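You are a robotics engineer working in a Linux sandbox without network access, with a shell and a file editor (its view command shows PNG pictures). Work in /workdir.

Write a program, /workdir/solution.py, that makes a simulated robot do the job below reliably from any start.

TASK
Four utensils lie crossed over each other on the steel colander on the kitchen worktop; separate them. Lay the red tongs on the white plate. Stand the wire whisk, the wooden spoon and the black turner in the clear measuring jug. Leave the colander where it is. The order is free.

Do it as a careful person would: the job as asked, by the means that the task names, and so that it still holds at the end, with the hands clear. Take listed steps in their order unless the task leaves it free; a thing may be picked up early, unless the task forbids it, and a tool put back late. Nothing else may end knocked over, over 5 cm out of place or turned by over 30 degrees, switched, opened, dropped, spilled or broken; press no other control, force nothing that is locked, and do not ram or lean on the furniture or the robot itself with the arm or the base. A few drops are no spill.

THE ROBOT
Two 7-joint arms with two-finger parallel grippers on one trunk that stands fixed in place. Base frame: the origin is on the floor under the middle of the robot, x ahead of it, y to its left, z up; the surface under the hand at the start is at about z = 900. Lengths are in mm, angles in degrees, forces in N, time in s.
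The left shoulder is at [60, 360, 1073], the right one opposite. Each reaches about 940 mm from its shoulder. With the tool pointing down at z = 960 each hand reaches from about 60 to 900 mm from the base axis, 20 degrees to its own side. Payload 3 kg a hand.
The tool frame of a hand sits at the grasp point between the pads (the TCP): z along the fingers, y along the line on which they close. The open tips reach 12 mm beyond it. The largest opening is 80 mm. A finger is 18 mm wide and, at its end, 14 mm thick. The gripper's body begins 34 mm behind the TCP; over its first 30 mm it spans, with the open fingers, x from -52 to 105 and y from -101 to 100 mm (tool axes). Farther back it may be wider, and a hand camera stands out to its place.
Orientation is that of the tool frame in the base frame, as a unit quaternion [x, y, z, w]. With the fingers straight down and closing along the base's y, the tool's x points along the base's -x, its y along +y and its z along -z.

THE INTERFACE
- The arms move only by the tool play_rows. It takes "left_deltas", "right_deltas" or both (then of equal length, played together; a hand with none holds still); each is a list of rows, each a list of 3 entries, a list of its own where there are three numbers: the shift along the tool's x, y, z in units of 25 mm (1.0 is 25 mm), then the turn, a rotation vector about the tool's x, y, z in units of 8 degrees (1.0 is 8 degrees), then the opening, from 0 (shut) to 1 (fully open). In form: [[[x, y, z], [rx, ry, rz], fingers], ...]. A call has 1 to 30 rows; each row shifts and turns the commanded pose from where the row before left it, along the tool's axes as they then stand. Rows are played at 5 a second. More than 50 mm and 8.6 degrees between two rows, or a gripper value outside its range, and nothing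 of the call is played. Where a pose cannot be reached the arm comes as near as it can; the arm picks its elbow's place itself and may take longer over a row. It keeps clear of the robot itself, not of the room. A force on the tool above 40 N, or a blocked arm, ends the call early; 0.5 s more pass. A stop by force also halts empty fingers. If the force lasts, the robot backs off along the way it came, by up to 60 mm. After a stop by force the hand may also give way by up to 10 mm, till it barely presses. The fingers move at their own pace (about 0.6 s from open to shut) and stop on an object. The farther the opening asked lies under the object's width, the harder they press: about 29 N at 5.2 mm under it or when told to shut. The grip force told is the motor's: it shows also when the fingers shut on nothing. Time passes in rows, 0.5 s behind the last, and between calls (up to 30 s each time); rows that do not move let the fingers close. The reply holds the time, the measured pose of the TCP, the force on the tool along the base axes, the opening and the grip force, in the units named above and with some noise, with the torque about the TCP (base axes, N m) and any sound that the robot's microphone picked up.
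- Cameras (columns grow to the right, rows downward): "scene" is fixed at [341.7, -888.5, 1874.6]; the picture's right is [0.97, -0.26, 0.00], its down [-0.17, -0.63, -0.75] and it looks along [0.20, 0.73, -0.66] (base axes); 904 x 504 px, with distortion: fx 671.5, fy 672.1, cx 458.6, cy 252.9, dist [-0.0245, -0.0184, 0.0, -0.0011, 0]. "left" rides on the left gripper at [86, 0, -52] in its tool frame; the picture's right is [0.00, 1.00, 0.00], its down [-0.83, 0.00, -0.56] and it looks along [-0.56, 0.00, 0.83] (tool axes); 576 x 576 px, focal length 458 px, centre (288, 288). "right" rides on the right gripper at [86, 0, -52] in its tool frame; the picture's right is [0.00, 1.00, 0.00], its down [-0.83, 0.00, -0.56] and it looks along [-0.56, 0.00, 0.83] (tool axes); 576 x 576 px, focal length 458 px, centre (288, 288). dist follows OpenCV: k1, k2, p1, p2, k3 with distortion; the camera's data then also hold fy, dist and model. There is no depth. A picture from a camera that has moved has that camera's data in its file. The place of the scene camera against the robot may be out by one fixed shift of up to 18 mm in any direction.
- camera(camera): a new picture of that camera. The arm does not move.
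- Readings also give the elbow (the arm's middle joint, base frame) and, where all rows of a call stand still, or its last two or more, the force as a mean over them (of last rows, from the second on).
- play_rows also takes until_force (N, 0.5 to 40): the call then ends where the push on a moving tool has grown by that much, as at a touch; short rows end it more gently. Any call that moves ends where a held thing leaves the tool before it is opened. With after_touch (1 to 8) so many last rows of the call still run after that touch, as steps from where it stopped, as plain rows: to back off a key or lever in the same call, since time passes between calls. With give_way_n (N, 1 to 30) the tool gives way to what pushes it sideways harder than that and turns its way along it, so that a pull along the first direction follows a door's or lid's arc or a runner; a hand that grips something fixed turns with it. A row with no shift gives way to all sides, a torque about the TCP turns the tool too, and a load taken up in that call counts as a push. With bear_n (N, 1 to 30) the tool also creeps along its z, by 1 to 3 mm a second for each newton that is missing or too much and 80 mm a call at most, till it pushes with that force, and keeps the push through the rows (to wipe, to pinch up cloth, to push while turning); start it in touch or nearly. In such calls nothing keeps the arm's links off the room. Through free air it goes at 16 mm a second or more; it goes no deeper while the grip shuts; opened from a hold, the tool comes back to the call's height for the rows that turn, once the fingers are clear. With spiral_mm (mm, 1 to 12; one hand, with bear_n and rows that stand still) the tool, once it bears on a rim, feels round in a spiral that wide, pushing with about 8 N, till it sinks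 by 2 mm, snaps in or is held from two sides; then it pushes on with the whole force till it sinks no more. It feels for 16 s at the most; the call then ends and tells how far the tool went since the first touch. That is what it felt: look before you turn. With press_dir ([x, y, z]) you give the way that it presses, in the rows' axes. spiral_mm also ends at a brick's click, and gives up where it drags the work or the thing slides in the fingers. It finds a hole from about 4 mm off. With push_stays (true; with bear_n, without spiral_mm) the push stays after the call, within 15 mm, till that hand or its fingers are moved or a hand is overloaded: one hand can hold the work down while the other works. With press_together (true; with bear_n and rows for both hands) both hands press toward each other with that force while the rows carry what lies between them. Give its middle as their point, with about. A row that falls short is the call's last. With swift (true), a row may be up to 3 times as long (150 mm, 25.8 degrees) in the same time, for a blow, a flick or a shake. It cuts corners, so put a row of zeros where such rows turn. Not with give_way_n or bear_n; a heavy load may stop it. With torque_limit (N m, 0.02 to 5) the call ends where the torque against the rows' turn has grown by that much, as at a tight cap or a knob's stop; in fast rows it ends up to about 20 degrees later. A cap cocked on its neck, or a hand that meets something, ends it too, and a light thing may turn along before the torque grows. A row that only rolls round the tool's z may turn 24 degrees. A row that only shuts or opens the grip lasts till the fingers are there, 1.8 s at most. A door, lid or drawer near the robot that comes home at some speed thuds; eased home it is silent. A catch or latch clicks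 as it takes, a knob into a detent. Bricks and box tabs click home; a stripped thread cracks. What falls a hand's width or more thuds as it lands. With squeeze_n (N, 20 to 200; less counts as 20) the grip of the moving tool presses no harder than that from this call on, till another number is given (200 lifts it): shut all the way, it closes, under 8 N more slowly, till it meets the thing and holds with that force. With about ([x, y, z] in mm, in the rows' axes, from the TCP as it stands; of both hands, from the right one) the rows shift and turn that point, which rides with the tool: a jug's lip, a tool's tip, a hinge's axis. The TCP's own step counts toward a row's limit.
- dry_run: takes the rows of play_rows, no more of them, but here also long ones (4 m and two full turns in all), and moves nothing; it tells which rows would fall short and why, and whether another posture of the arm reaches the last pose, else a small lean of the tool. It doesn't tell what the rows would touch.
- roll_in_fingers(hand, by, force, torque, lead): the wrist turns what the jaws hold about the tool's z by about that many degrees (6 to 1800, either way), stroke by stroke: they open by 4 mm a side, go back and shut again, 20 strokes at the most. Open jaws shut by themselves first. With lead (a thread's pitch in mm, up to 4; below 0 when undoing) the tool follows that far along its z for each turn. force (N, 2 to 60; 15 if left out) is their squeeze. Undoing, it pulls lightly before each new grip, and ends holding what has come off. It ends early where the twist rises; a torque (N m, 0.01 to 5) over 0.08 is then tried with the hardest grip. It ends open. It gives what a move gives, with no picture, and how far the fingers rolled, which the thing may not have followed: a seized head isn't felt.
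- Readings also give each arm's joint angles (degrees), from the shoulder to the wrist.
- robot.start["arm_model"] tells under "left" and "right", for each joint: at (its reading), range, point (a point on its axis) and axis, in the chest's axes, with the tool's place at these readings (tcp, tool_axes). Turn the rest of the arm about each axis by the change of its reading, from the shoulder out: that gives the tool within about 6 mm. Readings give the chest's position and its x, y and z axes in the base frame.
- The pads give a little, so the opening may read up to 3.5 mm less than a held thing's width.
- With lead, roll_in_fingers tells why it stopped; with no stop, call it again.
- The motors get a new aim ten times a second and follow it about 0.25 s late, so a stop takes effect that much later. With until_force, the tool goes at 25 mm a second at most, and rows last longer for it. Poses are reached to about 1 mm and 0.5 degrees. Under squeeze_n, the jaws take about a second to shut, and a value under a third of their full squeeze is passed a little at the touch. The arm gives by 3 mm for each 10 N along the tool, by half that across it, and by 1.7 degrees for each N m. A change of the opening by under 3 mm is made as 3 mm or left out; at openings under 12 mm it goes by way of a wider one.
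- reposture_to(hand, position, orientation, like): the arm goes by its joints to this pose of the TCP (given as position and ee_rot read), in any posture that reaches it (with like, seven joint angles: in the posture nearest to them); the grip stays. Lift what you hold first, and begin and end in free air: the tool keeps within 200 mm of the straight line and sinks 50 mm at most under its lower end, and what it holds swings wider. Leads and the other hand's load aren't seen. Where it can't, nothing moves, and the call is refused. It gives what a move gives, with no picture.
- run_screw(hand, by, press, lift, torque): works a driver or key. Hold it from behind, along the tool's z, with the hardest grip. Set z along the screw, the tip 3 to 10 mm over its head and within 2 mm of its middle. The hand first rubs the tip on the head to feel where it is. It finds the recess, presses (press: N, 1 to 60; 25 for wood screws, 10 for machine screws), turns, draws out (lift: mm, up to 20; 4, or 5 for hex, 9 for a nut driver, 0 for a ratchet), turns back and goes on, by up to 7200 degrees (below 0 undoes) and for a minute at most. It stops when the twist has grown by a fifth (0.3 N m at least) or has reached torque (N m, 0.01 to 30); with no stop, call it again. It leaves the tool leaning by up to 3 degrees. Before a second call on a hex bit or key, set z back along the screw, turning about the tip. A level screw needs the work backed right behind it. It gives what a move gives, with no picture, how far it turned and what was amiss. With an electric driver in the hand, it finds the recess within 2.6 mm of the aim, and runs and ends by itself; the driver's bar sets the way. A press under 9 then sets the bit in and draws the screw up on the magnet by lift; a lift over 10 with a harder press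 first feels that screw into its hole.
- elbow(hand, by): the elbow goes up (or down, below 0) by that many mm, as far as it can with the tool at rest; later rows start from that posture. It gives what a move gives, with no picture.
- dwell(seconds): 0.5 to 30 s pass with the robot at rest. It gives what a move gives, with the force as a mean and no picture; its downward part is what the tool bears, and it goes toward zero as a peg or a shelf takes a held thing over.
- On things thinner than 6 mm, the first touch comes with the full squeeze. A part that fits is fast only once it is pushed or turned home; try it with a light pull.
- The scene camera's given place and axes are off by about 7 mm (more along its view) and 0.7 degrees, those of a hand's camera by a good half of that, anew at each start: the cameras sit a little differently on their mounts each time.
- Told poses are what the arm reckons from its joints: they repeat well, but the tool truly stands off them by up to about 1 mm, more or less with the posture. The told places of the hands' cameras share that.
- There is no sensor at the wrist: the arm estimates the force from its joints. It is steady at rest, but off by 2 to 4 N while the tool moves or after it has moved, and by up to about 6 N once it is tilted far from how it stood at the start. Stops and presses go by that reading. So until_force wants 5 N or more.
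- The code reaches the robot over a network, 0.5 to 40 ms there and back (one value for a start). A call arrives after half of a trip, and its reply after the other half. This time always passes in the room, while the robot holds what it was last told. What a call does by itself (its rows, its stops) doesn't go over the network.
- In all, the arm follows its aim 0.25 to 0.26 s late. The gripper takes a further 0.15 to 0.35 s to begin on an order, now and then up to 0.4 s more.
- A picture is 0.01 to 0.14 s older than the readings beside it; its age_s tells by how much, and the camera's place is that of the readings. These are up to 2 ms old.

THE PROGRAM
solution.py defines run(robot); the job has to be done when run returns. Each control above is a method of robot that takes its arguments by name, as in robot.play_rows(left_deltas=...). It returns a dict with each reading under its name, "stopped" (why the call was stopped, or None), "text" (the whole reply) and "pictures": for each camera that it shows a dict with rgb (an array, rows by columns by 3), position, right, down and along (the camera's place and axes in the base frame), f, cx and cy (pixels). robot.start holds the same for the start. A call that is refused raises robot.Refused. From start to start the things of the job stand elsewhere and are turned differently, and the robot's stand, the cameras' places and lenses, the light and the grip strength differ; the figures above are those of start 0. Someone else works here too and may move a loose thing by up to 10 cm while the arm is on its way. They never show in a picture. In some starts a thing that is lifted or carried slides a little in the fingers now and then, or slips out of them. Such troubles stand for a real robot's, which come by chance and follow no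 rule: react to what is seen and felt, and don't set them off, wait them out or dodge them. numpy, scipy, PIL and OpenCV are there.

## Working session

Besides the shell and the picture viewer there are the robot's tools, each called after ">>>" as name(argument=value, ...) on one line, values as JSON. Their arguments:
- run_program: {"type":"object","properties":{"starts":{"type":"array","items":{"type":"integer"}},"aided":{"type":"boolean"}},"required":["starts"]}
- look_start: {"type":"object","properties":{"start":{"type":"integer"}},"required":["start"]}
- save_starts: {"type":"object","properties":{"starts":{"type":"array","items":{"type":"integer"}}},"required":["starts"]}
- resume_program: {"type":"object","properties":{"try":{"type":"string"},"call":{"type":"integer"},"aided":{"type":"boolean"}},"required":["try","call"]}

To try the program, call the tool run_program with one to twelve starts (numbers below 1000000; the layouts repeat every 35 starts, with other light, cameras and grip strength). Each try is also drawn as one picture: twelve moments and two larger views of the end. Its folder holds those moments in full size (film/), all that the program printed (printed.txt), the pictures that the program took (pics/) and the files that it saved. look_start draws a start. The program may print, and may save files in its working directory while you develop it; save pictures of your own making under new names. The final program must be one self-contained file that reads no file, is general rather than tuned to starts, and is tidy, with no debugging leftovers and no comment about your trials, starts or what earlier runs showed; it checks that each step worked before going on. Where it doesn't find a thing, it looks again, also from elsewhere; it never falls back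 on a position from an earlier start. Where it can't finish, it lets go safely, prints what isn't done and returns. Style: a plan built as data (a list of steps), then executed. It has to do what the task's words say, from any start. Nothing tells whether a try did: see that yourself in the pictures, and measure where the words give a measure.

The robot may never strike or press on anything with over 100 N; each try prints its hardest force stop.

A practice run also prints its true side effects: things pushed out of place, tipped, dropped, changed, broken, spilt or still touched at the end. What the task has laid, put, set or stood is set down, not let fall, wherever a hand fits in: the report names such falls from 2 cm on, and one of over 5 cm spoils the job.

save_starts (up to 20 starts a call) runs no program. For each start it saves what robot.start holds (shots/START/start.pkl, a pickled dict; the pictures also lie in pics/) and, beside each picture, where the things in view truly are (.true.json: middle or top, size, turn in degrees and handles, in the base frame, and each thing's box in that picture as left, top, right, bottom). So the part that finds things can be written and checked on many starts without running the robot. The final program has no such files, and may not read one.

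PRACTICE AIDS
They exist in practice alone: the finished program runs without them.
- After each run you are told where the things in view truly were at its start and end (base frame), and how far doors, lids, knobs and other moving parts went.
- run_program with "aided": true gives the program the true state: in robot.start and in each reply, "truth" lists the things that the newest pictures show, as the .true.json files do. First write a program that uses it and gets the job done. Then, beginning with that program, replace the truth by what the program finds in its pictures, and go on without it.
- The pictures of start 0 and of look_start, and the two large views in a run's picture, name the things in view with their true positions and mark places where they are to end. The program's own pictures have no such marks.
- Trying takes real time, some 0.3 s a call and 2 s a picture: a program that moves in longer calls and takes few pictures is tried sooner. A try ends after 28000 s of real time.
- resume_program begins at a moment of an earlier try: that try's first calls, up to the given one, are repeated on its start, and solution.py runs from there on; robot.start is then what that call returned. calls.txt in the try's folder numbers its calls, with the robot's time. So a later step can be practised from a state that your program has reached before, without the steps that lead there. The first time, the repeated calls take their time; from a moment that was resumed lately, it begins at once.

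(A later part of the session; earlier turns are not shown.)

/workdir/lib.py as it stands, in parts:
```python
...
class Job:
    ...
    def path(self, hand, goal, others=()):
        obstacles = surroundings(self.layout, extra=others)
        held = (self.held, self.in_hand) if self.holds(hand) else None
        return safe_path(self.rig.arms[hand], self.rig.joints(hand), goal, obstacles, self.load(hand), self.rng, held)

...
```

```bash
cd /workdir && cat src/p7_eyes.py
```

```text
def no_bias(_):
    return 0.0


class Match:
    """Fits a shape to several views at once.  bias(poses) adds what is known beforehand to their evidence."""

    def __init__(self, shape, views, rng, blockers=np.zeros((0, 4)), kitchen=None):
        self.shape, self.rng = shape, rng
        self.views = [(view, view.cover(blockers, kitchen)) for view in views]

    def evidence(self, poses, tolerance):
        """The evidence of all views for each pose."""
        return in_batches(lambda some: sum(view.evidence(self.shape, some, tolerance, cover)[0].sum(1)
                                           for view, cover in self.views), poses, 1200)

    def around(self, at, size, count):
        """Poses scattered round at."""
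        steps = self.rng.normal(size=at.shape[:-2] + (count, 6)) * self.shape.freedom * size
        steps[..., 0, :] = 0
        return at[..., None, :, :] @ nudges(steps, self.shape.middle)

    def search(self, poses, tolerance, keep, bias=no_bias):
        """Let the best of the poses improve step by step, ever fewer of them, till one is left."""
        poses, finest = poses[np.argsort(-self.evidence(poses, tolerance))[:keep]], tolerance / 4
        while len(poses) > 1:
            tried = self.around(poses, tolerance / 2, int(np.clip(2400 / len(poses), 16, 60)))
            flat = tried.reshape(-1, 4, 4)
            scores = (self.evidence(flat, tolerance) + bias(flat)).reshape(len(poses), -1)
            best = np.argsort(-scores.max(1))[:int(0.55 * len(poses))]
            poses, tolerance = tried[best, scores.argmax(1)[best]], max(0.8 * tolerance, finest)
        return self.polish(poses[0], tolerance, bias)

    def polish(self, at, tolerance, bias):
        """The best pose close to at, turned any way round the shape's axis."""
        def rate(poses):
            return self.evidence(poses, tolerance) + bias(poses)

        if self.shape.freedom[3:] @ self.shape.axis:
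            spun = at @ nudges(np.outer(np.arange(0, 360, 4), np.append([0, 0, 0], self.shape.axis)))
            at = spun[rate(spun).argmax()]
        for tolerance in (tolerance, 0.4 * tolerance):
            step = climb(lambda steps: rate(at @ nudges(steps, self.shape.middle)),
                         self.shape.freedom * tolerance, self.rng)
            at = at @ nudges(step, self.shape.middle)
        return at

    def finding(self, at, bias=no_bias):
        score, shown = sum(view.evidence(self.shape, at[None], 1.0, cover)[:, 0] for view, cover in self.views)
        overall = score.sum() / (shown.sum() + 0.1)
        return Finding(at, score.sum() + np.sum(bias(at[None])), shown.sum(),
                       ((score + 0.1 * overall) / (shown + 0.1)).min())

    def find(self, poses, tolerance, keep, bias=no_bias):
        return self.finding(self.search(poses, tolerance, keep, bias), bias)


@dataclass
class Finding:
    at: np.ndarray
    score: float            # evidence and bias, to compare findings by
    shown: float            # how much of the outline the views show: 1 for all of it in one near view
    quality: float          # evidence for what is shown, on the outline's weaker side

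    @property
    def certainty(self):
        return min(self.quality, self.score / (self.shown + 0.5))


# ---------------------------------------------------------------------------------- where things may be

def nearness(old, stations, weight):
    """A bias for poses whose stations (distance along the axis, leeway) stay where they were."""
    points, leeway = np.outer([s[0] for s in stations], [1, 0, 0]), np.array([s[1] for s in stations])

    def bias(poses):
        square = ((apply(poses, points) - apply(old, points)) ** 2).sum(-1)
        spin = 1 - poses[:, :3, 1] @ old[:3, 1]
        return -weight * ((square / (square + leeway ** 2)).sum(-1) + np.minimum(8 * spin, 1.2))
    return bias


def pinched(tool, in_hand):
    """A bias for poses in which a held utensil has done no more than turn and slide between the pads."""
    def nearest(local):
        axis, origin = local[..., :3, 0], local[..., :3, 3]
        return origin - dot(origin, axis)[..., None] * axis

    def bias(poses):
        local = inverse(tool) @ poses
        off = (nearest(local) - nearest(in_hand) * [1, 0, 1]) / [8, 2.5, 8]
        return -0.02 * ((local[:, 1, 0] / 0.07) ** 2 + dot(off, off))
    return bias


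def support(name, obstacles):
    """A bias for poses in which both halves of the utensil rest on something."""
    balls = UTENSILS[name].balls
    halves = balls[balls[:, 0] < UTENSILS[name].balance], balls[balls[:, 0] >= UTENSILS[name].balance]

    def bias(poses):
        gaps = np.array([obstacles.gap_at(poses, half) for half in halves])
        middle = apply(inverse(obstacles.kitchen) @ poses, np.array([(UTENSILS[name].balance, 0, 0)]))[:, 0]
        on_brink = (middle[:, 0] < WORKTOP[0] + 18) & (middle[:, 2] < TOP + 30)
        afloat = sum(weight * gaps ** 2 / (gaps ** 2 + size ** 2) for weight, size in ((0.08, 3), (0.15, 18)))
        return -afloat.sum(0) - on_brink
    return bias


def spots_on_top(kitchen, count, rng):
    return apply(kitchen, rng.uniform((WORKTOP[0] + 25, -1100, 0), (-30, -30, 0), (count, 3)))


def spots_round(centre, radius, count, rng):
    return centre + radius * np.sqrt(rng.random((count, 1))) * heading(rng.uniform(0, 360, count))


def lying(name, middles, rng):
    """Poses of a utensil that lies about level, its middle at these points."""
    count, utensil = len(middles), UTENSILS[name]
    spin = rng.normal(0, 6, count) + 180 * (name == "turner") * (rng.random(count) < 0.2)
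    rotation = turn("ZYX", rng.uniform(0, 360, count), rng.normal(-utensil.slope, 1.5, count), spin)
    return pose(middles, rotation) @ pose((-utensil.length / 2, 0, 0))


def leaning(name, centre, wall, reach, count, rng, upended=0.35):
    """Poses of a utensil that leans on a vessel's rim, one end resting within reach of its centre."""
    foot = spots_round(centre, reach, count, rng)
    foot[:, 2] = np.interp(np.hypot(*(foot - centre).T[:2]), *wall.T, right=TOP) + 7
    axis = unit(centre + (wall[-1, 0] - 5) * heading(rng.uniform(0, 360, count)) + (wall[-1, 1] + 6) * UP - foot)
    head_down = rng.random((count, 1)) < upended
    foot, axis = foot + head_down * UTENSILS[name].length * axis, np.where(head_down, -axis, axis)
    return pose(foot, turn("ZYX", np.degrees(np.arctan2(axis[:, 1], axis[:, 0])), -np.degrees(np.arcsin(axis[:, 2])),
                           rng.uniform(0, 360, count)))


def propped(name, feet, rng):
    """Poses of a utensil with either end at these points, and the other held up by something."""
    count = len(feet)
    head_down = 180 * (rng.random(count) < 0.35)
    slanted = pose(feet, turn("ZY", rng.uniform(0, 360, count), -rng.uniform(10, 60, count)))
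    return slanted @ pose(np.outer(head_down > 0, (UTENSILS[name].length, 0, 0)),
                          turn("ZX", head_down, rng.uniform(0, 360, count)))


def guesses(name, layout, rng):
    """Groups of poses that a thing may have, the likeliest group first."""
    if name in VESSELS:
        yield pose(spots_on_top(layout.kitchen, 30000, rng), turn("z", rng.uniform(0, 360, 30000)))
        return
    centres = {vessel: layout.things[vessel][:3, 3] for vessel in VESSELS if vessel in layout.things}
    if "colander" in centres:
        heights = rng.uniform(1029, 1053, (40000, 1))
        yield lying(name, spots_round(centres["colander"], 135, len(heights), rng) + heights * UP, rng)
    if "jug" in centres:
        yield leaning(name, centres["jug"], JUG_WALL, JUG_FOOT - 6, 15000, rng)
    if "plate" in centres:
        yield np.concatenate([lying(name, spots_round(centres["plate"], 110, 20000, rng) + (PLATE_RIM + 10) * UP, rng),
                              leaning(name, centres["plate"], PLATE_WALL, 300, 15000, rng)])
    yield lying(name, spots_on_top(layout.kitchen, 120000, rng) + (TOP + 8 + 2.5 * UTENSILS[name].slope) * UP, rng)
    if "colander" in centres:
        yield np.concatenate([leaning(name, centres["colander"], COLANDER_WALL, reach, 40000, rng)
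                              for reach in (110, 340)])
        yield propped(name, spots_round(centres["colander"], 380, 150000, rng) + (TOP + 8) * UP, rng)


def displaced(name, at, count, rng):
    """Poses of a thing that has been pushed a little way."""
    middle = apply(at, SHAPES[name].middle[None])[0] * [1, 1, 0]
    return pose(spots_round(middle, 115, count, rng), turn("z", rng.normal(0, 20, count))) @ shifted(at, -middle)


def apart(name, one, other):
    """How far a thing's ends are in one pose from where they are in another."""
    ends = (0, UTENSILS[name].length if name in UTENSILS else 0)
    return np.linalg.norm(on_axis(one, *ends) - on_axis(other, *ends), axis=1).max()


def tidied(name, at):
    """A utensil's pose with z as far up as its symmetry allows, and at rest on the worktop if it all but is."""
    if name not in UTENSILS:
        return at
    if name == "whisk":
        at = at @ pose(rotation=turn("x", np.degrees(np.arctan2(-at[2, 1], at[2, 2]))))
    elif name != "turner" and at[2, 2] < 0:
        at = at @ pose(rotation=turn("x", 180))
    balance = np.array([UTENSILS[name].balance, 0, 0])
    roll, pitch = grid(np.arange(-12, 13, 3) * (name != "whisk"), np.arange(-3, 3.1, 0.25))
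    rocked = at @ nudges(np.column_stack([np.zeros((len(roll), 3)), roll, pitch, 0 * roll]), balance)
    rested = resting(name, rocked, TOP)
    lowest = rested[apply(rested, balance[None])[:, 0, 2].argmin()]
    return lowest if apart(name, at, lowest) < 9 else at


# ---------------------------------------------------------------------------------- the eyes

LOOKING_ORDER = ("colander", "plate", "jug", "spoon", "turner", "tongs", "whisk")     # what bears others comes first
GOOD_QUALITY = {"kitchen": 0.15, "colander": 0.15, "plate": 0.35, "jug": 0.16,
                "spoon": 0.18, "turner": 0.13, "tongs": 0.16, "whisk": 0.26}
COLANDER_SHELL = np.array([(*r * heading(way)[:2], z, 13)
                           for r, z in ((60, 925), (80, 945), (93, 968), (101, 990), (104, 1010))
                           for way in np.arange(0.0, 360, 11)])


def either_way(name, match, found, bias):
    """The finding, or a better one with the utensil end for end."""
    if name not in UTENSILS:
        return found
    turned = found.at @ pose((UTENSILS[name].length, 0, 0), turn("z", 180))
    slid = turned @ pose(np.outer(np.arange(-60, 61, 20), (1, 0, 0)))
    other = match.find(match.around(slid, 10, 400).reshape(-1, 4, 4), 6, 30, bias)
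    return other if other.score > 1.05 * found.score else found


class Eyes:
    """Keeps the layout up to date with what the cameras show."""

    def __init__(self, rig, layout):
        self.rig, self.layout = rig, layout
        self.rng = np.random.default_rng(0)
        self.views = []
        self.seen = set()           # the things that the latest views bear out
        self.missed = set()         # those that they would show, but do not
        self.carried = {}           # the pose of a utensil that is in a hand
        for hand in HANDS:
            self.calibrate(hand, View(hand, rig.robot.start["pictures"][hand], rig.camera(hand)))

    def calibrate(self, hand, view):
        """Find where a hand's camera really sits from how it shows the open fingers."""
        match = Match(PADS, [view], self.rng)
        pads = match.find(match.around(self.rig.tool(hand), 6, 20000), 0.8, 60)
        if pads.quality > 0.2:
            self.rig.mounts[hand] = inverse(pads.at) @ view.camera

    def add_views(self, cameras=CAMERAS):
        robot = np.concatenate([self.rig.body(hand, opening=self.rig.width(hand), spare=0) for hand in HANDS])
        self.views += [View(name, self.rig.robot.camera(camera=name)["pictures"][name], self.rig.camera(name), robot)
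                       for name in cameras]

    def renew_views(self):
        self.views, self.carried = [], {}
        self.seen.clear()
        self.missed.clear()
        self.add_views()

    def match(self, name, views=None, shape=None):
        """A match for the thing that takes no account of what other things hide."""
        blockers = [np.zeros((0, 4))]
        for other, at in {**self.layout.things, **self.carried}.items():
            if other != name and other in UTENSILS:
                blockers.append(placed(UTENSILS[other].balls, at))
            elif other != name and other == "colander":
                blockers.append(placed(COLANDER_SHELL, at))
        return Match(shape or SHAPES[name], views or self.views, self.rng, np.concatenate(blockers),
                     None if name == "kitchen" else self.layout.kitchen)

    def bias(self, name):
        if name not in UTENSILS:
            return no_bias
        return support(name, surroundings(self.layout, LOOKING_ORDER[LOOKING_ORDER.index(name):]))

    def find_kitchen(self):
        """Find the worktop before the robot, and with it how the scene camera really stands; gives whether it did."""
        count, near = 60000, self.match("kitchen", [view for view in self.views if view.name in HANDS])
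        stands = pose(self.rng.uniform((-1450, -900, 0), (-750, 300, 0), (count, 3)),
                      turn("z", self.rng.uniform(-70, 70, count)))
        rough = self.match("kitchen").search(inverse(stands), 24, 300)
        found = near.find(near.around(rough, 14, 4000), 8, 60)
        if found.score > GOOD_QUALITY["kitchen"]:
            self.layout.kitchen = found.at
            for tolerance in (16, 8, 4):
                self.align("scene", tolerance)
        return self.layout.kitchen is not None

    def align(self, camera, tolerance):
        """Correct a camera's mount till its views show the known things where they are."""
        views = [view for view in self.views if view.name == camera]
        known = [(self.match(name, [view]), view.camera, at)
                 for name, at in {"kitchen": self.layout.kitchen, **self.layout.things}.items() for view in views]
        if camera in HANDS:
            fixed, spread = PADS.middle, np.array([0, 0, 0, 0.1, 0.1, 0.1])
        else:
            fixed = apply(self.layout.kitchen, SHAPES["kitchen"].middle[None])[0]
            spread = np.array([1, 1, 1.5, 0.06, 0.06, 0.06])
        pivot = apply(inverse(self.rig.mounts[camera]), fixed[None])[0]

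        def rate(steps):
            back = inverse(nudges(steps * spread * tolerance, pivot))
            return (sum(match.evidence(eye @ back @ inverse(eye) @ at, tolerance) for match, eye, at in known)
                    - 0.005 * dot(steps, steps))

        change = nudges(climb(rate, np.ones(6), self.rng, 8, 100) * spread * tolerance, pivot)
        self.rig.mounts[camera] = self.rig.mounts[camera] @ change
        for view in views:
            view.camera = view.camera @ change

    def adjust(self):
        """Make cameras and things agree, by turns."""
        for tolerance in (5, 3.5, 2.5, 2):
            for camera in CAMERAS:
                self.align(camera, tolerance)
            self.layout.kitchen = self.match("kitchen").polish(self.layout.kitchen, tolerance, no_bias)
            for name, at in self.layout.things.items():
                self.layout.things[name] = tidied(name, self.match(name).polish(at, tolerance, self.bias(name)))

    def update(self, names=LOOKING_ORDER):
        """Go over these things anew: forget what is plainly gone, and seek what is unknown or shows only faintly."""
        for name in sorted(names, key=LOOKING_ORDER.index):
            found = self.follow(name) if name in self.layout.things else None
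            if found and name in self.missed:
                del self.layout.things[name]
            self.seek(name, found)

    def follow(self, name):
        """Find a thing about where it was."""
        old, good = self.layout.things[name], GOOD_QUALITY[name]
        match, bias = self.match(name), self.bias(name)
        stay = nearness(old, [(0, 5), (UTENSILS[name].length if name in UTENSILS else 0, 5)], 0.04)
        found = near = match.find(match.around(old, 4, 600), 4, 8, lambda poses: stay(poses) + bias(poses))
        if near.quality < 1.6 * good and near.shown > 0.15:
            poses = [displaced(name, old, 6000, self.rng), match.around(old, 25, 6000)]
            if name in UTENSILS and old[2, 0] > 0.5 and "jug" in self.layout.things:
                poses.append(leaning(name, self.layout.things["jug"][:3, 3], JUG_WALL, JUG_FOOT - 6, 8000, self.rng, 0))
            wide = match.find(np.concatenate(poses), 7, 60, bias)
            clearly_better = wide.score > near.score + 0.15 * abs(near.score) + 0.4 * good
            if clearly_better and wide.certainty > good and wide.shown > 0.45:
                found = wide
        self.seen.discard(name)
        self.missed.discard(name)
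        if found.quality > 0.7 * good:
            self.seen.add(name)
            before, after = match.evidence(np.array([old, found.at]), 4)
            refines = found.shown > 0.7 and apart(name, old, found.at) < 6
            if refines or before < min(0.3 + 0.6 * found.shown, 0.75) * after:
                self.layout.things[name] = tidied(name, found.at)
        elif found.quality < good / 2 and found.shown > 0.6:
            self.missed.add(name)
        return found

    def seek(self, name, known):
        """Find a thing wherever it may be, unless a known finding is beyond doubt; then see which way round it is."""
        match, bias, good, best = self.match(name), self.bias(name), GOOD_QUALITY[name], known
        for group in guesses(name, self.layout, self.rng):
            if best and best.certainty > 1.3 * good:
                break
            best = max(filter(None, (best, match.find(group, 8, 200, bias))), key=lambda found: found.score)
        best = either_way(name, match, best, bias)
        if best is not known and best.certainty > good:
            self.layout.things[name] = tidied(name, best.at)
            self.seen.add(name)
            self.missed.discard(name)

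    def follow_all(self):
        for name in LOOKING_ORDER:
            if name in self.layout.things:
                self.follow(name)

    def find_in_hand(self, hand, name, old):
        """The pose of a held utensil in the tool frame, and whether the views leave no doubt of it."""
        views = [view for view in self.views if (view.name, name) != (hand, "whisk")]    # close up, wires are a maze
        match, tool = self.match(name, views, HELD_SHAPES[name]), self.rig.tool(hand)
        stay = nearness(tool @ old, [(inverse(old)[0, 3], 4), (0, 15), (UTENSILS[name].length, 15)], 0.04)
        pinch = pinched(tool, old)
        steps = self.rng.normal(size=(12000, 6)) * (12, 1, 5, 3, 35, 3) * self.rng.random((12000, 1)) ** 0.6
        found = match.find(tool @ nudges(steps) @ old, 5, 100, lambda poses: stay(poses) + pinch(poses))
        new = realigned(old, inverse(tool) @ found.at) if found.quality > 0.85 * GOOD_QUALITY[name] else old
        self.carried = {name: tool @ new}
        return new, found.quality > 1.25 * GOOD_QUALITY[name] and found.shown > 0.5 and apart(name, old, new) < 15
```

```bash
cd /workdir && cat src/p4_plan.py
```

```text
# ---------------------------------------------------------------------------------- choosing grasps and places

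APPROACH = 50.0             # straight run of the hand along its fingers, to and from a utensil
FINGER_PLAY = 24.0          # how much wider than the utensil the fingers open
LINK_MARGIN = 4.0
STANDING_GRIP = 185.0       # held at least this far from its handle's end, a utensil reaches the jug's floor
REGRASP_COST = 5.0
SKEW = 28.0                 # a thin shaft may be met askew by this angle; it turns square as the fingers shut
BEARING = 7.0               # raised by this much, a utensil bears the one that lies across it
DOWNWARD = np.diag([-1.0, 1.0, -1.0])


@dataclass
class Grasp:
    in_hand: np.ndarray     # the utensil's pose in the tool frame
    met: np.ndarray         # the same before the fingers shut
    skew: float
    width: float
    cost: float
    kind: tuple             # grasps of one kind allow much the same places

    @property
    def opening(self):
        return min(4 * np.ceil((self.width + FINGER_PLAY + abs(self.skew) / 4) / 4), 80.0)

    @property
    def along(self):
        return inverse(self.in_hand)[0, 3]


@dataclass
class Visit:
    """A straight way in, a grasp or release at tool, and a straight way out."""
    hand: str
    grasp: Grasp
    at: np.ndarray          # the utensil's pose
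    rise: np.ndarray        # the shift from there to where it is clear of things
    entry: np.ndarray       # joints at which the way in begins
    tool: np.ndarray
    leave: np.ndarray       # tool pose at which the way out ends
    exit: np.ndarray        # joints there
    cost: float


@dataclass
class Places:
    """Poses at which a utensil may be let go, their costs, and the shifts from which it is lowered onto them."""
    where: str
    centre: np.ndarray      # where that vessel stood when they were chosen
    poses: np.ndarray
    cost: np.ndarray
    rises: np.ndarray


@dataclass
class Route:
    pick: Visit
    place: Visit
    places: Places
    cost: float


def held_balls(name, in_hand):
    return placed(tongs_balls(8) if name == "tongs" else UTENSILS[name].balls, in_hand)


def backed(tools, distance):
    return shifted(tools, -distance * tools[..., :3, 2])


def shortfall(gap, enough):
    """0 for a gap that is enough, rising to 1 for none."""
    return np.clip(1 - gap / enough, 0, None) ** 2


def cheapest(group, cost):
    """The index of the cheapest entry in each group."""
    order = np.lexsort((cost, group))
    return order[np.unique(group[order], return_index=True)[1]]


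@cache
def grasps_of(name):
    """Every way to close the fingers across the utensil without the hand's body meeting it.

    Skew grasps are kept where they let the hand come more from the side, which adds to its reach.
    """
    utensil, found = UTENSILS[name], []
    for x, z, width in utensil.grips:
        flat = not utensil.is_round or (name == "spoon" and width > 20)
        rolls = np.arange(-50, 51, 10) if flat else np.arange(-80, 81, 10)
        face, pitch, roll, flip, shallow, skew = grid(
            utensil.faces, np.arange(-60, 61, 10), rolls, (0, 180), (0, 3, 5, 6.5, 8) if width < 35 else (0, 2.5),
            (0, -SKEW, SKEW) if width < 15 else (0,))
        rotation = turn("XY", face + roll, pitch) @ DOWNWARD @ turn("z", flip)
        in_hand = inverse(pose([x, 0, z] - shallow[:, None] * rotation[:, :, 2], rotation))
        met = in_hand @ pose((x, 0, 0), turn("z", skew)) @ pose((-x, 0, 0))
        useful = (np.abs(met[:, 2, 1]) > np.abs(in_hand[:, 2, 1]) + 0.1) & (np.abs(roll) <= 40) & (shallow <= 5)
        body, kept = np.zeros(len(met)), useful | (skew == 0)
        balls = apply(np.array([in_hand[kept], met[kept]]), utensil.balls[:, :3])
        body[kept] = (ball_gap(balls, HAND_BALLS) - utensil.balls[:, 3]).min((0, 2))
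        cost = (((x - utensil.balance) / 90) ** 2 + (pitch / 65) ** 2 + (shallow / 5) ** 2
                + (roll / (25 if flat else 60)) ** 2 + (skew / 17) ** 2 + shortfall(body, 10)
                + 2 * (flat and utensil.is_round))
        found += [Grasp(in_hand[i], met[i], skew[i], width, cost[i],
                        (x // 25, face[i], pitch[i], flip[i], skew[i], roll[i] // 20 * flat))
                  for i in np.flatnonzero(body > 1)]
    return found


def work_postures(arm, tools, entries, leaves, obstacles, carried):
    """Postures in which the arm can run entry - tool - leave: (index, entry joints, exit joints, cost)."""
    index, joints = arm.postures(tools, step=4.0, slack=6.0)
    gap = link_gap(arm, joints, obstacles, carried)
    slack, ends = arm.slack(joints), np.stack([joints, joints])
    for side, targets in enumerate((entries, leaves)):
        for share in (0.5, 1.0):
            good = gap > LINK_MARGIN
            index, joints, gap, slack, ends = index[good], joints[good], gap[good], slack[good], ends[:, good]
            target = shifted(tools[index], share * (targets[index, :3, 3] - tools[index, :3, 3]))
            q, there = arm.follow(ends[side], target)
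            smooth = there & (np.abs(q - ends[side]).max(1) < 32) & (q[:, 3] > 32) & (arm.slack(q) > 4)
            gap = np.where(smooth, np.minimum(gap, link_gap(arm, q, obstacles, carried)), 0)
            slack, ends[side] = np.minimum(slack, arm.slack(q)), q
    cost = 2 * shortfall(gap, 36) + 1.5 * shortfall(slack, 30) + 1.5 * shortfall(joints[:, 3] - 27, 30)
    cost += 0.7 * shortfall(np.abs(joints[:, 5]), 20) + shortfall(100 - np.abs(joints[:, 0]), 40)
    good = gap > LINK_MARGIN
    return index[good], ends[0, good], ends[1, good], cost[good]


def grasping_gap(tools, grasps, squeezes, obstacles):
    """The hand's least gap as it comes in and shuts.  The fingertips may all but touch the worktop."""
    obstacles = replace(obstacles, kitchen=shifted(obstacles.kitchen, -5 * UP))
    gap = np.where(apply(tools, finger_balls(40)[:, :3])[..., 2].min(1) < TOP + 2.5, 0.0, FAR)
    sizes = np.array([(grasp.opening, 10 if squeezes else grasp.width - 4) for grasp in grasps]).reshape(-1, 2)
    for opening, shut in np.unique(sizes, axis=0):
        fingers = np.concatenate([finger_balls(width) for width in np.arange(shut, opening, 16)])
        stages = [(hand_balls(opening), distance) for distance in (0, 12, 25, APPROACH)] + [(fingers, 0)]
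        for balls, distance in stages:
            some = np.flatnonzero((sizes == (opening, shut)).all(1) & (gap > 0))
            gap[some] = np.minimum(gap[some], obstacles.gap_at(backed(tools[some], distance), balls) - distance / 10)
    return gap


def pick_options(arm, name, at, obstacles, enough=40, least=0.0, shunned=()):
    """Visits that take the utensil, at least so far from its end; the best of each kind, cheapest first.

    shunned: distances from its end at which a grasp has failed.
    """
    grasps = [g for g in grasps_of(name) if g.kind[0] * 25 + 25 > least and g.along >= least - 6]
    tools = at @ inverse(np.array([g.met for g in grasps]))
    wrist = backed(tools, TOOL_LENGTH)[:, :3, 3]
    chosen = np.flatnonzero((tools[:, 2, 2] < -0.1) & (np.linalg.norm(wrist - arm.shoulder, axis=1) < 810)
                            & (obstacles.gap(backed(tools, TOOL_LENGTH + 38)[:, None, :3, 3], 52) > LINK_MARGIN))
    askew = np.array([i for i in chosen if grasps[i].skew], int)
    squared = tools[askew] @ np.reshape([grasps[i].in_hand for i in askew], (-1, 4, 4))
    chosen = np.setdiff1d(chosen, askew[obstacles.gap_at(shifted(squared, BEARING * UP), UTENSILS[name].balls) < 0])
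    gap = grasping_gap(tools[chosen], [grasps[i] for i in chosen], name == "tongs", obstacles)
    chosen, gap = chosen[gap > 2], gap[gap > 2]
    cost = np.array([grasps[i].cost + 2 * sum(abs(grasps[i].along - x) < 25 for x in shunned) for i in chosen])
    cost = cost + 5 * shortfall(gap, 10)
    inward = unit((arm.shoulder - at[:3, 3]) * [1, 1, 0])
    best, waiting = {}, list(np.argsort(cost))
    while waiting and len(best) < enough:
        batch, waiting = np.array(waiting[:120]), waiting[120:]
        some = tools[chosen[batch]]
        leaves = shifted(some, 42 * UP + 10 * inward)
        index, entry, out, strain = work_postures(arm, some, backed(some, APPROACH), leaves, obstacles, HAND_BALLS)
        for i in cheapest(index, strain):
            grasp, total = grasps[chosen[batch[index[i]]]], cost[batch[index[i]]] + strain[i]
            if grasp.kind not in best or total < best[grasp.kind].cost:
                best[grasp.kind] = Visit(arm.hand, grasp, at, 100 * UP, entry[i], some[index[i]],
                                         leaves[index[i]], out[i], total)
        waiting = [i for i in waiting
                   if grasps[chosen[i]].kind not in best or cost[i] + 0.3 < best[grasps[chosen[i]].kind].cost]
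    return sorted(best.values(), key=lambda v: v.cost)


def headroom(arm, joints, obstacles, carried):
    """The tool pose to which the hand can rise in a straight line, drawing in toward the shoulder if it must."""
    tool = arm.tool(joints)
    inward = unit((arm.shoulder - tool[:3, 3]) * [1, 1, 0])
    ways, joints = UP + np.outer((0, 0.3, 0.6, 1.0), inward), np.tile(joints, (4, 1))
    going = np.ones(4, bool)
    least = min(full_gap(arm, joints[:1], obstacles, carried)[0] - 2, 12)
    best = tool
    for height in range(10, 81, 10):
        targets = shifted(np.tile(tool, (4, 1, 1)), height * ways)
        joints, there = arm.follow(joints, targets)
        going &= there & (joints[:, 3] > 32) & (arm.slack(joints) > 4)
        going &= full_gap(arm, joints, obstacles, carried) > least
        if going.any():
            best = targets[going.argmax()]
    return best


def resting(name, poses, height):
    """The poses, raised or lowered till the utensil's lowest point is at that height."""
    balls = UTENSILS[name].balls
    lowest = poses[..., 2, 3] + (poses[..., 2, :3] @ balls[:, :3].T - balls[:, 3]).min(-1)
    return shifted(poses, (height - lowest)[..., None] * UP)


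@cache
def leaning_poses(name):
    """Poses in a jug at the origin: the handle's end on the floor, the shaft just short of the rim."""
    balls = UTENSILS[name].balls
    spin, lane, lean, foot = grid(np.arange(0, 360, 30), np.arange(-33, 34, 11),
                                  np.arange(12, 37), np.arange(-42, 13, 2))
    keep = (np.hypot(foot + np.tan(np.radians(lean)) * (JUG_RIM - JUG_FLOOR), lane) - JUG_MOUTH + 18) ** 2 < 18 ** 2
    spin, lane, lean, foot = (a[keep & (np.hypot(foot, lane) < JUG_FOOT - 5)] for a in (spin, lane, lean, foot))
    poses = resting(name, pose(np.stack([foot, lane, 0 * foot], -1), turn("YX", lean - 90, spin)), JUG_FLOOR + 2)
    gaps = vessel_gap(apply(poses, balls[:, :3]), (0, 0), JUG_WALL[1:]) - balls[:, 3]
    good = np.flatnonzero(gaps.min(1) > 2.5)
    rim_gap = gaps[:, balls[:, 0] > 100].min(1)
    cost = ((35 - lean) / 14) ** 2 + (rim_gap / 12) ** 2 + 0.5 * shortfall(gaps.min(1), 7)
    best = good[cheapest((spin * 1000 + lane * 10 + (foot > -15))[good], cost[good])]
    return poses[best], cost[best]


def settled(name, jug, ways):
    """How a utensil comes to rest in the jug when it leans these ways."""
    return resting(name, pose(jug[:3, 3] - 40 * heading(ways), turn("ZY", ways, 34 - 90)), JUG_FLOOR)


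def lean_way(jug, poses):
    """The bearing at which leaning utensils cross the jug's rim."""
    at_rim = poses[..., :3, 3] + poses[..., :3, 0] * ((JUG_RIM - poses[..., 2, 3]) / poses[..., 2, 0])[..., None]
    return np.degrees(np.arctan2(at_rim[..., 1] - jug[1, 3], at_rim[..., 0] - jug[0, 3]))


def clear_places(where, name, poses, ways, layout, room):
    """Keep the places onto which the utensil can be lowered without meeting other things, by the best of the ways.

    ways: for each way down, its rises and its costs.
    """
    obstacles, costs = surroundings(layout, (name, where)), []
    for rises, cost in ways:
        gap = np.full(len(poses), FAR)
        for share in np.linspace(0, 1, 9):
            some = gap > room / 16
            raised = shifted(poses, share * rises)[some]
            gap[some] = np.minimum(gap[some], obstacles.gap_at(raised, UTENSILS[name].balls))
        costs.append(np.where(gap > room / 16, cost + 3 * shortfall(gap, room), np.inf))
    cost, rises = np.min(costs, 0), np.choose(np.argmin(costs, 0)[:, None], [rises for rises, _ in ways])
    good = np.isfinite(cost)
    return Places(where, layout.things[where][:3, 3], poses[good], cost[good], rises[good])


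def jug_places(name, layout, hindrance):
    """hindrance(ways): what leaning those ways costs the work still to come."""
    jug, (poses, cost) = layout.things["jug"], leaning_poses(name)
    bearings = pose(jug[:3, 3], turn("z", np.arange(0, 360, 15)))
    poses, cost = (bearings[:, None] @ poses).reshape(-1, 4, 4), np.tile(cost, len(bearings))
    cost = cost + hindrance(lean_way(jug, poses))
    foot, lean = (poses[:, :3, 3] - jug[:3, 3]) * [1, 1, 0], unit(poses[:, :3, 0] * [1, 1, 0])
    inward = np.maximum(-dot(foot, lean), 0)[:, None] * lean        # brings the foot through the mouth clear of the rim
    ways = [((JUG_RIM - JUG_FLOOR + 20) * UP + share * inward,
             cost + 2 * shortfall(JUG_MOUTH - 10 - np.linalg.norm(foot + 0.85 * share * inward, axis=1), 30))
            for share in (0.25, 0.75)]
    return clear_places("jug", name, poses, ways, layout, 14)


def plate_places(layout):
    """The tongs lying across the plate, their middle over its middle."""
    way, along, across, roll = grid(np.arange(0, 360, 10), (-18, 0, 18), (-18, 0, 18), (-14, 0, 14))
    poses = (pose(layout.things["plate"][:3, 3] + (PLATE_RIM + 16) * UP, turn("z", way))
             @ pose(np.stack([along - UTENSILS["tongs"].length / 2, across, 0 * way], -1), turn("x", roll)))
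    cost = (along ** 2 + across ** 2) / 600 + (roll / 11) ** 2
    return clear_places("plate", "tongs", poses, [(70 * UP, cost)], layout, 20)


def spare_places(name, layout, arms):
    """Free spots to lay a utensil down for a new grasp, best with its head toward a shoulder at a handy distance."""
    utensil = UTENSILS[name]
    spins = np.arange(-90, 91, 30) if name == "whisk" else np.arange(-40, 41, 20)
    x, y, way, face, spin, drop = grid(np.arange(-500, -99, 50), np.arange(-1000, -99, 50), np.arange(0, 360, 20),
                                       utensil.faces, spins, (4, 11))
    middles = pose(np.stack([x, y, 0 * x], -1), turn("ZYX", way, -utensil.slope, face + spin))
    local = middles @ pose((-utensil.length / 2, 0, 0))
    ends = apply(local, np.array([(0, 0, 0), (utensil.length, 0, 0)]))
    on_hob = (ends[..., 1] < WORKTOP[1] - 30).all(1) & (ends[..., 1] > -1070).all(1)
    good = (ends[..., 0] > WORKTOP[0] + 50).all(1) & (on_hob | (ends[..., 1] > WORKTOP[1] + 30).all(1))
    poses = resting(name, layout.kitchen @ local[good], TOP + drop[good])
    neck = apply(poses, np.array([(200.0, 0, 0)]))[:, 0]
    reach = [(neck - arm.shoulder) * [1, 1, 0] for arm in arms]
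    cost = np.min([((np.linalg.norm(r, axis=1) - 620) / 130) ** 2 + (angle_between(-r, poses[:, :3, 0]) / 50) ** 2
                   for r in reach], 0) + (0.5 * on_hob + (spin / 35) ** 2 * (name != "whisk") + drop / 20)[good]
    obstacles = surroundings(layout, (name,))
    for height in (110, 240):       # room for the hand and the wrist that will take it again
        cost += 6 * shortfall(obstacles.gap((neck + height * (UP + poses[:, :3, 0] / 2))[:, None], 45), 60)
    poses, cost = poses[cost < 8], cost[cost < 8]
    over_plate = np.array([(*layout.things["plate"][:2, 3], TOP + 55, PLATE_RADIUS - 10)])
    good = surroundings(layout, (name,), [over_plate]).gap_at(shifted(poses, 45 * UP), utensil.balls) > 30
    return Places("spare spot", None, poses[good], cost[good], np.tile(70 * UP, (good.sum(), 1)))


def crossing(name, top, layout):
    """The point at which the utensil top lies on this one."""
    points = placed(UTENSILS[top].balls, layout.things[top])[:, :3]
    return points[ball_gap(points, placed(UTENSILS[name].balls, layout.things[name])).argmin()]


def remoteness(points, arms):
    """How far the points are from the nearer shoulder."""
    return np.min([np.linalg.norm(points - arm.shoulder, axis=-1) for arm in arms.values()], 0)


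def rim_places(name, top, layout, arms):
    """Poses to which a utensil can be slid so that it brings the top nearer, and still bridges the colander."""
    utensil, centre, load = UTENSILS[name], layout.things["colander"][:3, 3], crossing(name, top, layout)
    shifts = np.column_stack(grid(np.arange(-70, 71, 5), np.arange(-70, 71, 5), [0]))
    points = [*on_axis(layout.things[name], 16, utensil.length - 16, utensil.balance - 25, utensil.balance + 25), load]
    outside = np.linalg.norm((points + shifts[:, None] - centre)[..., :2], axis=-1) > RIM_RADIUS
    gain = remoteness(load, arms) - remoteness(load + shifts, arms)
    good = (outside == (True, True, False, False, False)).all(1) & (gain > 12)
    obstacles = surroundings(layout, (name, top, "colander"))
    for share in (0.5, 1.0):
        good &= obstacles.gap_at(shifted(layout.things[name], share * shifts + BEARING * UP), utensil.balls) > 0
    cost = np.linalg.norm(shifts, axis=1) / 15 + (gain[good].max(initial=0) - gain) / 4
    return Places("colander", centre, shifted(layout.things[name], shifts[good]), cost[good], -shifts[good])


def place_options(arm, name, grasp, places, obstacles, start, most=40):
    """Visits that set the held utensil down, cheapest first, counting the way from the joints start."""
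    tools = places.poses @ inverse(grasp.in_hand)
    outward = unit((tools[:, :3, 3] - arm.shoulder) * [1, 1, 0])
    wrist = backed(tools, TOOL_LENGTH)[:, :3, 3]
    swing = np.arccos(np.clip(((arm.tool(start)[:3, :3] * tools[:, :3, :3]).sum((1, 2)) - 1) / 2, -1, 1))
    chosen = np.flatnonzero((tools[:, 2, 2] < 0.2) & (dot(tools[:, :3, 2], outward) > -0.6)
                            & (np.linalg.norm(wrist - arm.shoulder, axis=1) < 810))
    chosen = chosen[obstacles.gap(wrist[chosen, None], 55) > LINK_MARGIN]
    chosen = chosen[np.argsort((places.cost + 0.4 * swing)[chosen])[:900]]
    balls, gap = hand_balls(grasp.opening), np.full(len(chosen), FAR)
    spare = 0 if places.where == "spare spot" else 3
    for back, up in ((0, 0), (0.5, 0), (1, 0), (0, 0.2), (0, 0.4), (0, 0.7), (0, 1)):
        moved = shifted(backed(tools[chosen], back * APPROACH), up * places.rises[chosen])
        gap = np.minimum(gap, obstacles.gap_at(moved, balls) - 4 * (back + up > 0))
        chosen, gap = chosen[gap > spare], gap[gap > spare]
    cost = places.cost[chosen] + (2.5 * shortfall(gap, 22) if spare else shortfall(gap, 6))
    order = np.argsort(cost + 0.4 * swing[chosen])
    load, visits = np.concatenate([HAND_BALLS, held_balls(name, grasp.in_hand)]), []
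    for first in range(0, len(order), most):
        batch = order[first:first + most]
        if visits and cost[batch].min() + 1.5 > min(v.cost for v in visits):
            break
        some, poses, rises = (each[chosen[batch]] for each in (tools, places.poses, places.rises))
        leaves = backed(some, APPROACH)
        index, entry, out, strain = work_postures(arm, some, shifted(some, rises), leaves, obstacles, load)
        total = cost[batch][index] + strain + joint_distance(entry, start) / 80
        visits += [Visit(arm.hand, grasp, poses[k], rises[k], entry[i], some[k], leaves[k], out[i], total[i])
                   for i in cheapest(index, total) for k in [index[i]]]
    return sorted(visits, key=lambda v: v.cost)


def hindrance_for(name, layout, arms, later):
    """The cost of standing this utensil a given way, for taking the later ones afterwards."""
    ways = np.arange(0, 360, 15.0)
    standing = apply(settled(name, layout.things["jug"], ways), UTENSILS[name].balls[:, :3])
    radii = UTENSILS[name].balls[:, 3]
    cost, obstacles = np.zeros(len(ways)), surroundings(layout, (name, *later))
    for other in later:
        options = []
        for arm in arms.values():
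            for least, extra in ((STANDING_GRIP, 0), (0, REGRASP_COST / 2)):
                for visit in pick_options(arm, other, layout.things[other], obstacles, 15, least):
                    links, tools = arm.balls(np.array([visit.entry, visit.exit]))
                    body = [np.column_stack([part, LINK_RADII + LINK_SPARE]) for part in links]
                    body += [placed(hand_balls(50), tool) for tool in (*tools, visit.tool)]
                    gap = (ball_gap(standing, np.concatenate(body)) - radii).min(1)
                    options.append(visit.cost + extra + 8 * shortfall(np.maximum(gap, -10), 45))
        if options:
            best = np.min(options, 0)
            cost += best - best.min()
    outward = layout.things["jug"][:3, 3] * [1, 1, 0] - (arms["left"].shoulder + arms["right"].shoulder) * [0.5, 0.5, 0]
    toward_robot = np.maximum(angle_between(heading(ways), outward) - 60, 0)
    cost += any(other != "tongs" for other in later) * (toward_robot / 60) ** 2
    return lambda way: np.interp(way, ways, cost, period=360)


def pairings(arms, name, picks, places, obstacles, budget=14):
    """Routes from the most promising picks to the places, cheapest first."""
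    found = []
    for count, pick in enumerate(sorted(picks, key=lambda v: v.cost)):
        if count >= (budget if found else 4 * budget) or (found and pick.cost + 1 > min(r.cost for r in found)):
            break
        found += [Route(pick, place, places, pick.cost + place.cost)
                  for place in place_options(arms[pick.hand], name, pick.grasp, places, obstacles, pick.exit)[:2]]
    return sorted(found, key=lambda route: route.cost)


def goal_places(name, layout, arms, later):
    if name == "tongs":
        return plate_places(layout)
    return jug_places(name, layout, hindrance_for(name, layout, arms, later))


def transfers(arms, name, layout, goal, may_regrasp, shunned):
    """Routes that take the utensil to its goal, or else to a spare spot, cheapest first."""
    obstacles, at = surroundings(layout, (name,)), layout.things[name]
    least = STANDING_GRIP if goal.where == "jug" else 0.0
    picks = [v for arm in arms.values() for v in pick_options(arm, name, at, obstacles, 40, least, shunned)]
    found = pairings(arms, name, picks, goal, obstacles)
    if not found or (may_regrasp and found[0].cost > goal.cost.min() + REGRASP_COST + 2):
        spots = spare_places(name, layout, arms.values())
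        picks = [v for arm in arms.values() for v in pick_options(arm, name, at, obstacles, 15, 0, shunned)]
        found += [replace(route, cost=route.cost + REGRASP_COST + goal.cost.min(initial=0))
                  for route in pairings(arms, name, picks, spots, obstacles, 6)]
    return sorted(found, key=lambda route: route.cost)


def slides(arms, name, top, layout):
    """Routes that slide a utensil over the colander's rim with the top on it, cheapest first."""
    picks = [v for arm in arms.values()
             for v in pick_options(arm, name, layout.things[name], surroundings(layout, (name,)))]
    return pairings(arms, name, picks, rim_places(name, top, layout, arms), surroundings(layout, (name, top)))


# ---------------------------------------------------------------------------------- choosing where to look from

def hidden(eyes, points, balls, kitchen):
    """Which points (n, 3) the balls and the furniture hide from each eye (m, 3): (m, n)."""
    sight = points - eyes[:, None]
    to_ball = balls[:, :3] - eyes[:, None]
    length = np.linalg.norm(sight, axis=-1)[..., None]
    along = sight @ np.swapaxes(to_ball, 1, 2) / length
    behind = (dot(to_ball, to_ball)[:, None] - along ** 2 < balls[:, 3] ** 2) & (along > 0) & (along < length - 8)
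    return behind.any(-1) | (free_sight(kitchen, eyes[:, None], sight) < 1)


def look_postures(arm, mount, points, blockers, liking, obstacles, start):
    """Postures in which the hand's camera shows the points, best first.  liking(sights) is the cost of a direction."""
    middle = (points.min(0) + points.max(0)) / 2
    way, height, distance = grid(np.arange(0, 360, 15), np.arange(20, 81, 12), np.arange(280, 701, 60))
    facing = turn("ZY", way, 90 + height)
    eyes = middle - distance[:, None] * facing[:, :, 2]
    unseen = in_batches(lambda some: hidden(some, points, blockers, obstacles.kitchen), eyes, 100)
    cost = distance / 130 + liking(facing[:, :, 2]) + 10 * unseen.mean(1)
    near = (np.linalg.norm(eyes - arm.shoulder, axis=1) < 850) & (obstacles.gap(eyes[:, None], 25) > 40)
    index, roll = grid(np.flatnonzero(near), np.arange(0, 360, 20))
    cameras = pose(eyes[index], facing[index] @ turn("z", roll) @ turn("x", -4))
    seen = apply(inverse(cameras), points)
    right, down = np.abs(seen[..., 0] / seen[..., 2]), seen[..., 1] / seen[..., 2]
    cut_off = (np.maximum(right, np.abs(down)) > 0.58) | ((right > 0.35) & (down > 0.27))      # or behind a finger
    cost, tools = cost[index] + 14 * cut_off.mean(1), cameras @ inverse(mount)
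    order, found = np.argsort(cost), []
    for first in range(0, len(order), 300):
        batch = order[first:first + 300]
        if found and cost[batch[0]] + 0.6 > min(found)[0]:
            break
        batch = batch[obstacles.gap_at(tools[batch], HAND_BALLS) > 35]
        index, joints = arm.postures(tools[batch], step=15.0, slack=10.0)
        gap = full_gap(arm, joints, obstacles, hand_balls(80))
        total = cost[batch][index] + joint_distance(joints, start) / 90 + 4 * shortfall(gap, FAR) + 99 * (gap < 25)
        found += [(total[i], tuple(joints[i])) for i in cheapest(index, total) if gap[i] >= 25]
    return [np.array(joints) for _, joints in sorted(found)]
```

```bash
cd /workdir && ls runs/021_start1003/pics | tail -50 | grep png; cat mont.py | head -30; ls dev
```

```text
246_left.png
247_right.png
248_scene.png
251_left.png
252_right.png
253_scene.png
256_left.png
257_right.png
258_scene.png
261_left.png
262_right.png
263_scene.png
266_left.png
267_right.png
268_scene.png
277_left.png
278_right.png
279_scene.png
282_left.png
283_right.png
284_scene.png
291_left.png
293_left.png
294_right.png
299_right.png
import sys,cv2,numpy as np
def mont(ims,cols,w=None):
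    if w: ims=[cv2.resize(i,(w,int(i.shape[0]*w/i.shape[1])),interpolation=cv2.INTER_AREA) for i in ims]
    h=max(i.shape[0] for i in ims);W=max(i.shape[1] for i in ims)
    rows=(len(ims)+cols-1)//cols
    o=np.zeros((rows*h,cols*W,3),np.uint8)
    for k,i in enumerate(ims):
        o[k//cols*h:k//cols*h+i.shape[0],k%cols*W:k%cols*W+i.shape[1]]=i
    return o
if __name__=='__main__':
    out,cols,w=sys.argv[1],int(sys.argv[2]),int(sys.argv[3])
    ims=[]
    for f in sys.argv[4:]:
        i=cv2.imread(f); cv2.putText(i,'/'.join(f.split('/')[-3:]),(3,14),0,0.5,(0,255,0),1); ims.append(i)
    cv2.imwrite(out,mont(ims,cols,w or None))
aided.py
brief.py
cal.py
cam.py
cases.py
colours.py
data.py
early.py
ends.py
ev.py
falsepos.py
feas.py
inhand.py
kin.py
lg.py
linkov.py
look0.py
m1.py
m2.py
ov.py
ov0.py
padfit.py
refmount.py
refmounts.pkl
replay.py
shapefit.py
spy.py
st.py
sub.py
summ.py
tilt.py
truth.py
x2.py
x3.py
```

```bash
cd /workdir && P=runs/021_start1003/pics; python3 mont.py v/a.png 4 400 $P/246_left.png $P/247_right.png $P/251_left.png $P/252_right.png $P/256_left.png $P/257_right.png $P/261_left.png $P/262_right.png $P/266_left.png $P/267_right.png $P/277_left.png $P/278_right.png $P/282_left.png $P/283_right.png $P/293_left.png $P/294_right.png; grep -c camera runs/021_start1003/calls.txt; tail -20 runs/021_start1003/calls.txt
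```

```text
108
256 548.7 s play_rows
257 549.4 s play_rows
258 549.4 s camera
259 549.5 s camera
260 549.6 s camera
261 553.1 s play_rows
262 556.4 s reposture_to
263 557.7 s reposture_to
264 559.9 s reposture_to
265 561.3 s reposture_to
266 562.9 s reposture_to
267 562.9 s camera
268 565.2 s reposture_to
269 565.2 s camera
270 565.3 s camera
271 567.8 s reposture_to
272 569.5 s reposture_to
273 571.1 s reposture_to
274 572.7 s reposture_to
275 572.7 s camera
```

View /workdir/v/a.png

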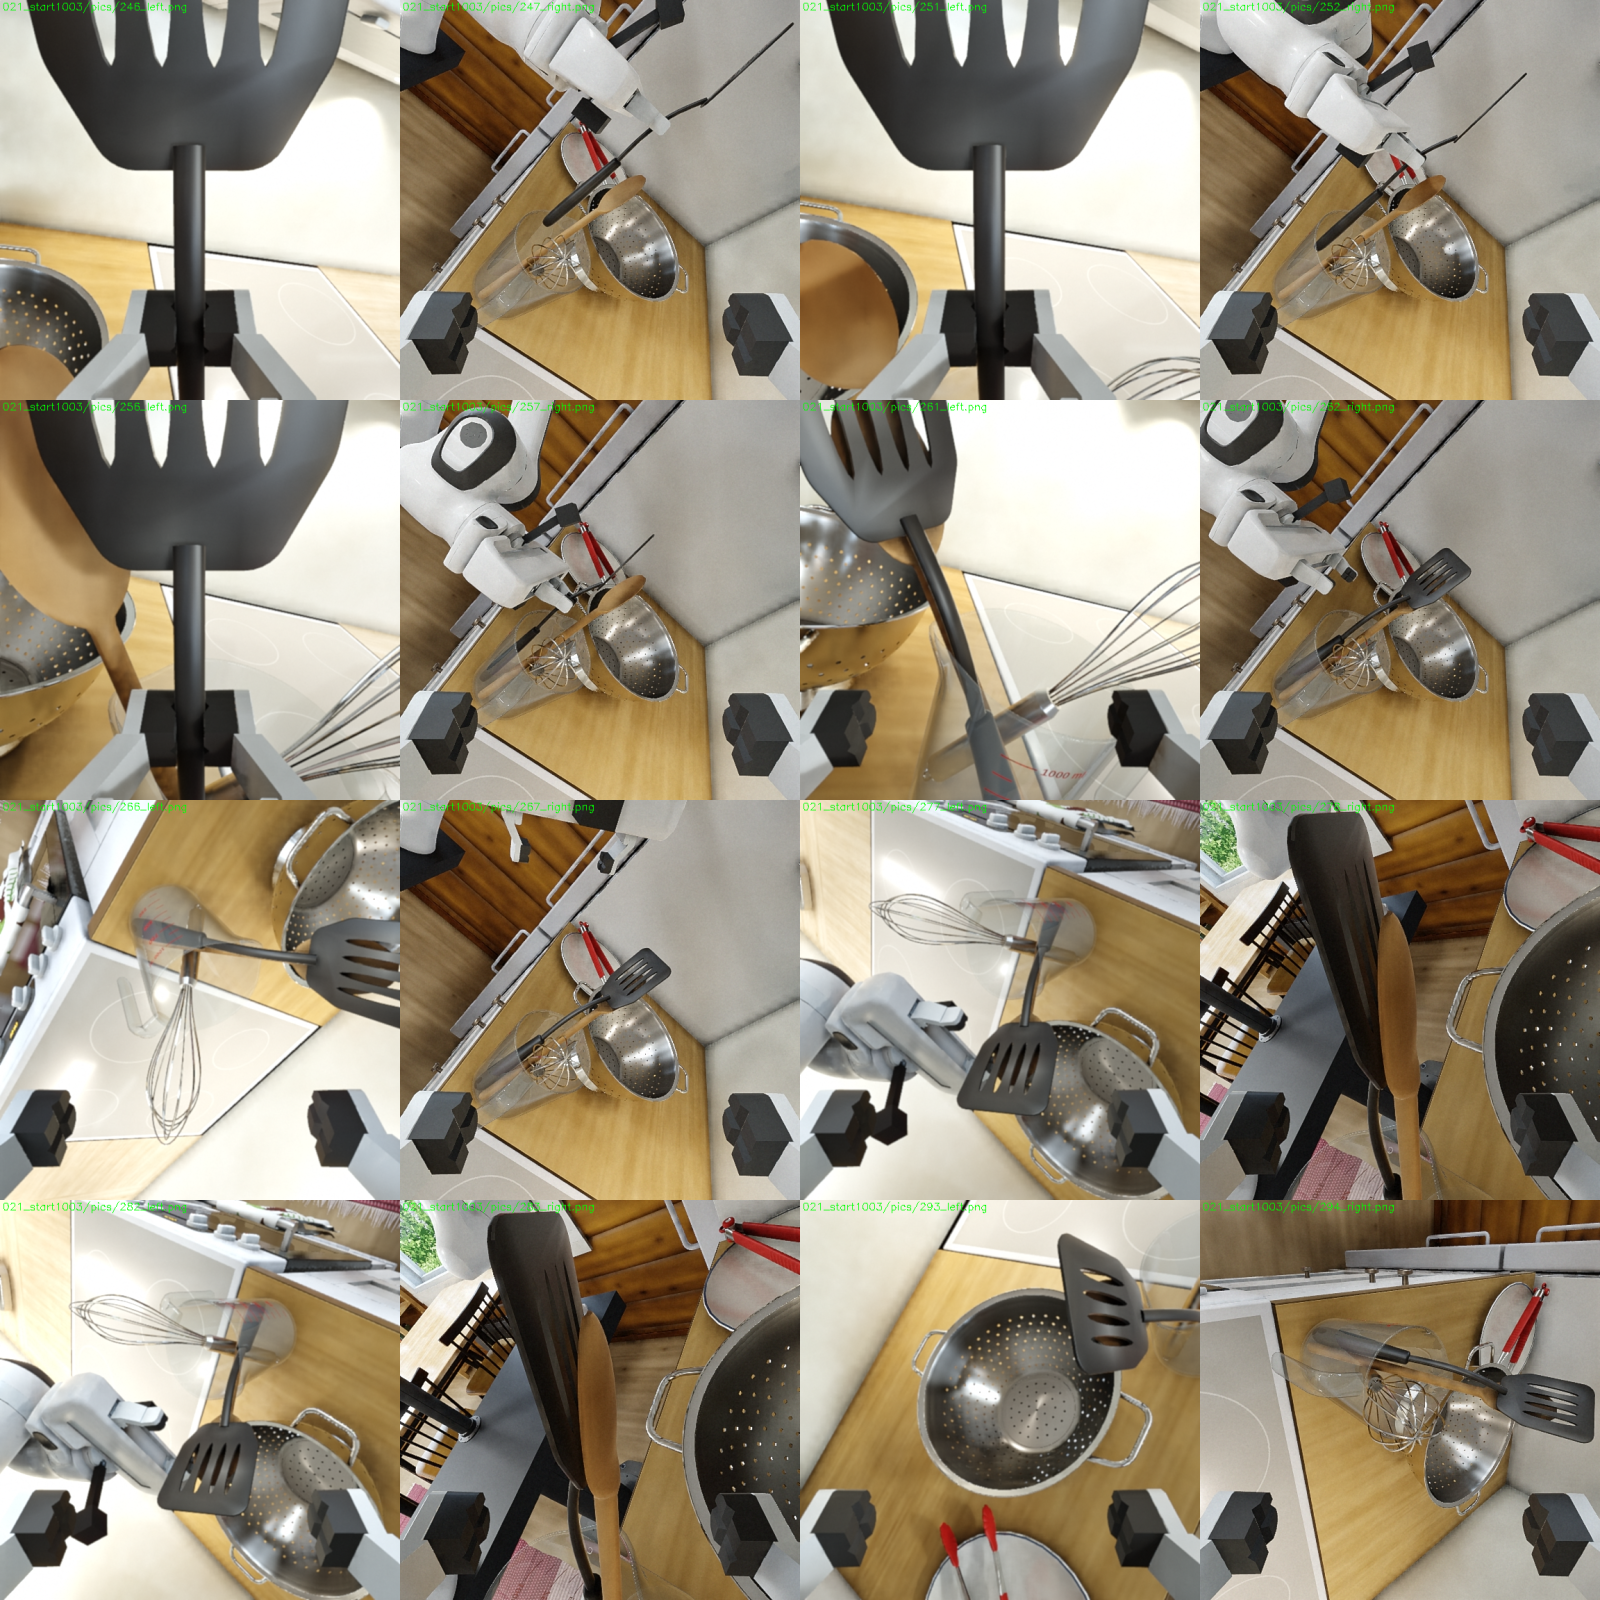

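```bash
cd /workdir && cat > /tmp/crop.py <<'E'
import sys,cv2,glob,numpy as np
sys.path.insert(0,'/workdir')
from mont import mont
fs=sorted(glob.glob('runs/021_start1003/pics/*scene.png'))
print(len(fs))
cv2.imwrite('v/b.png',cv2.imread(fs[0]))
E
python3 /tmp/crop.py
```

```text
33
```

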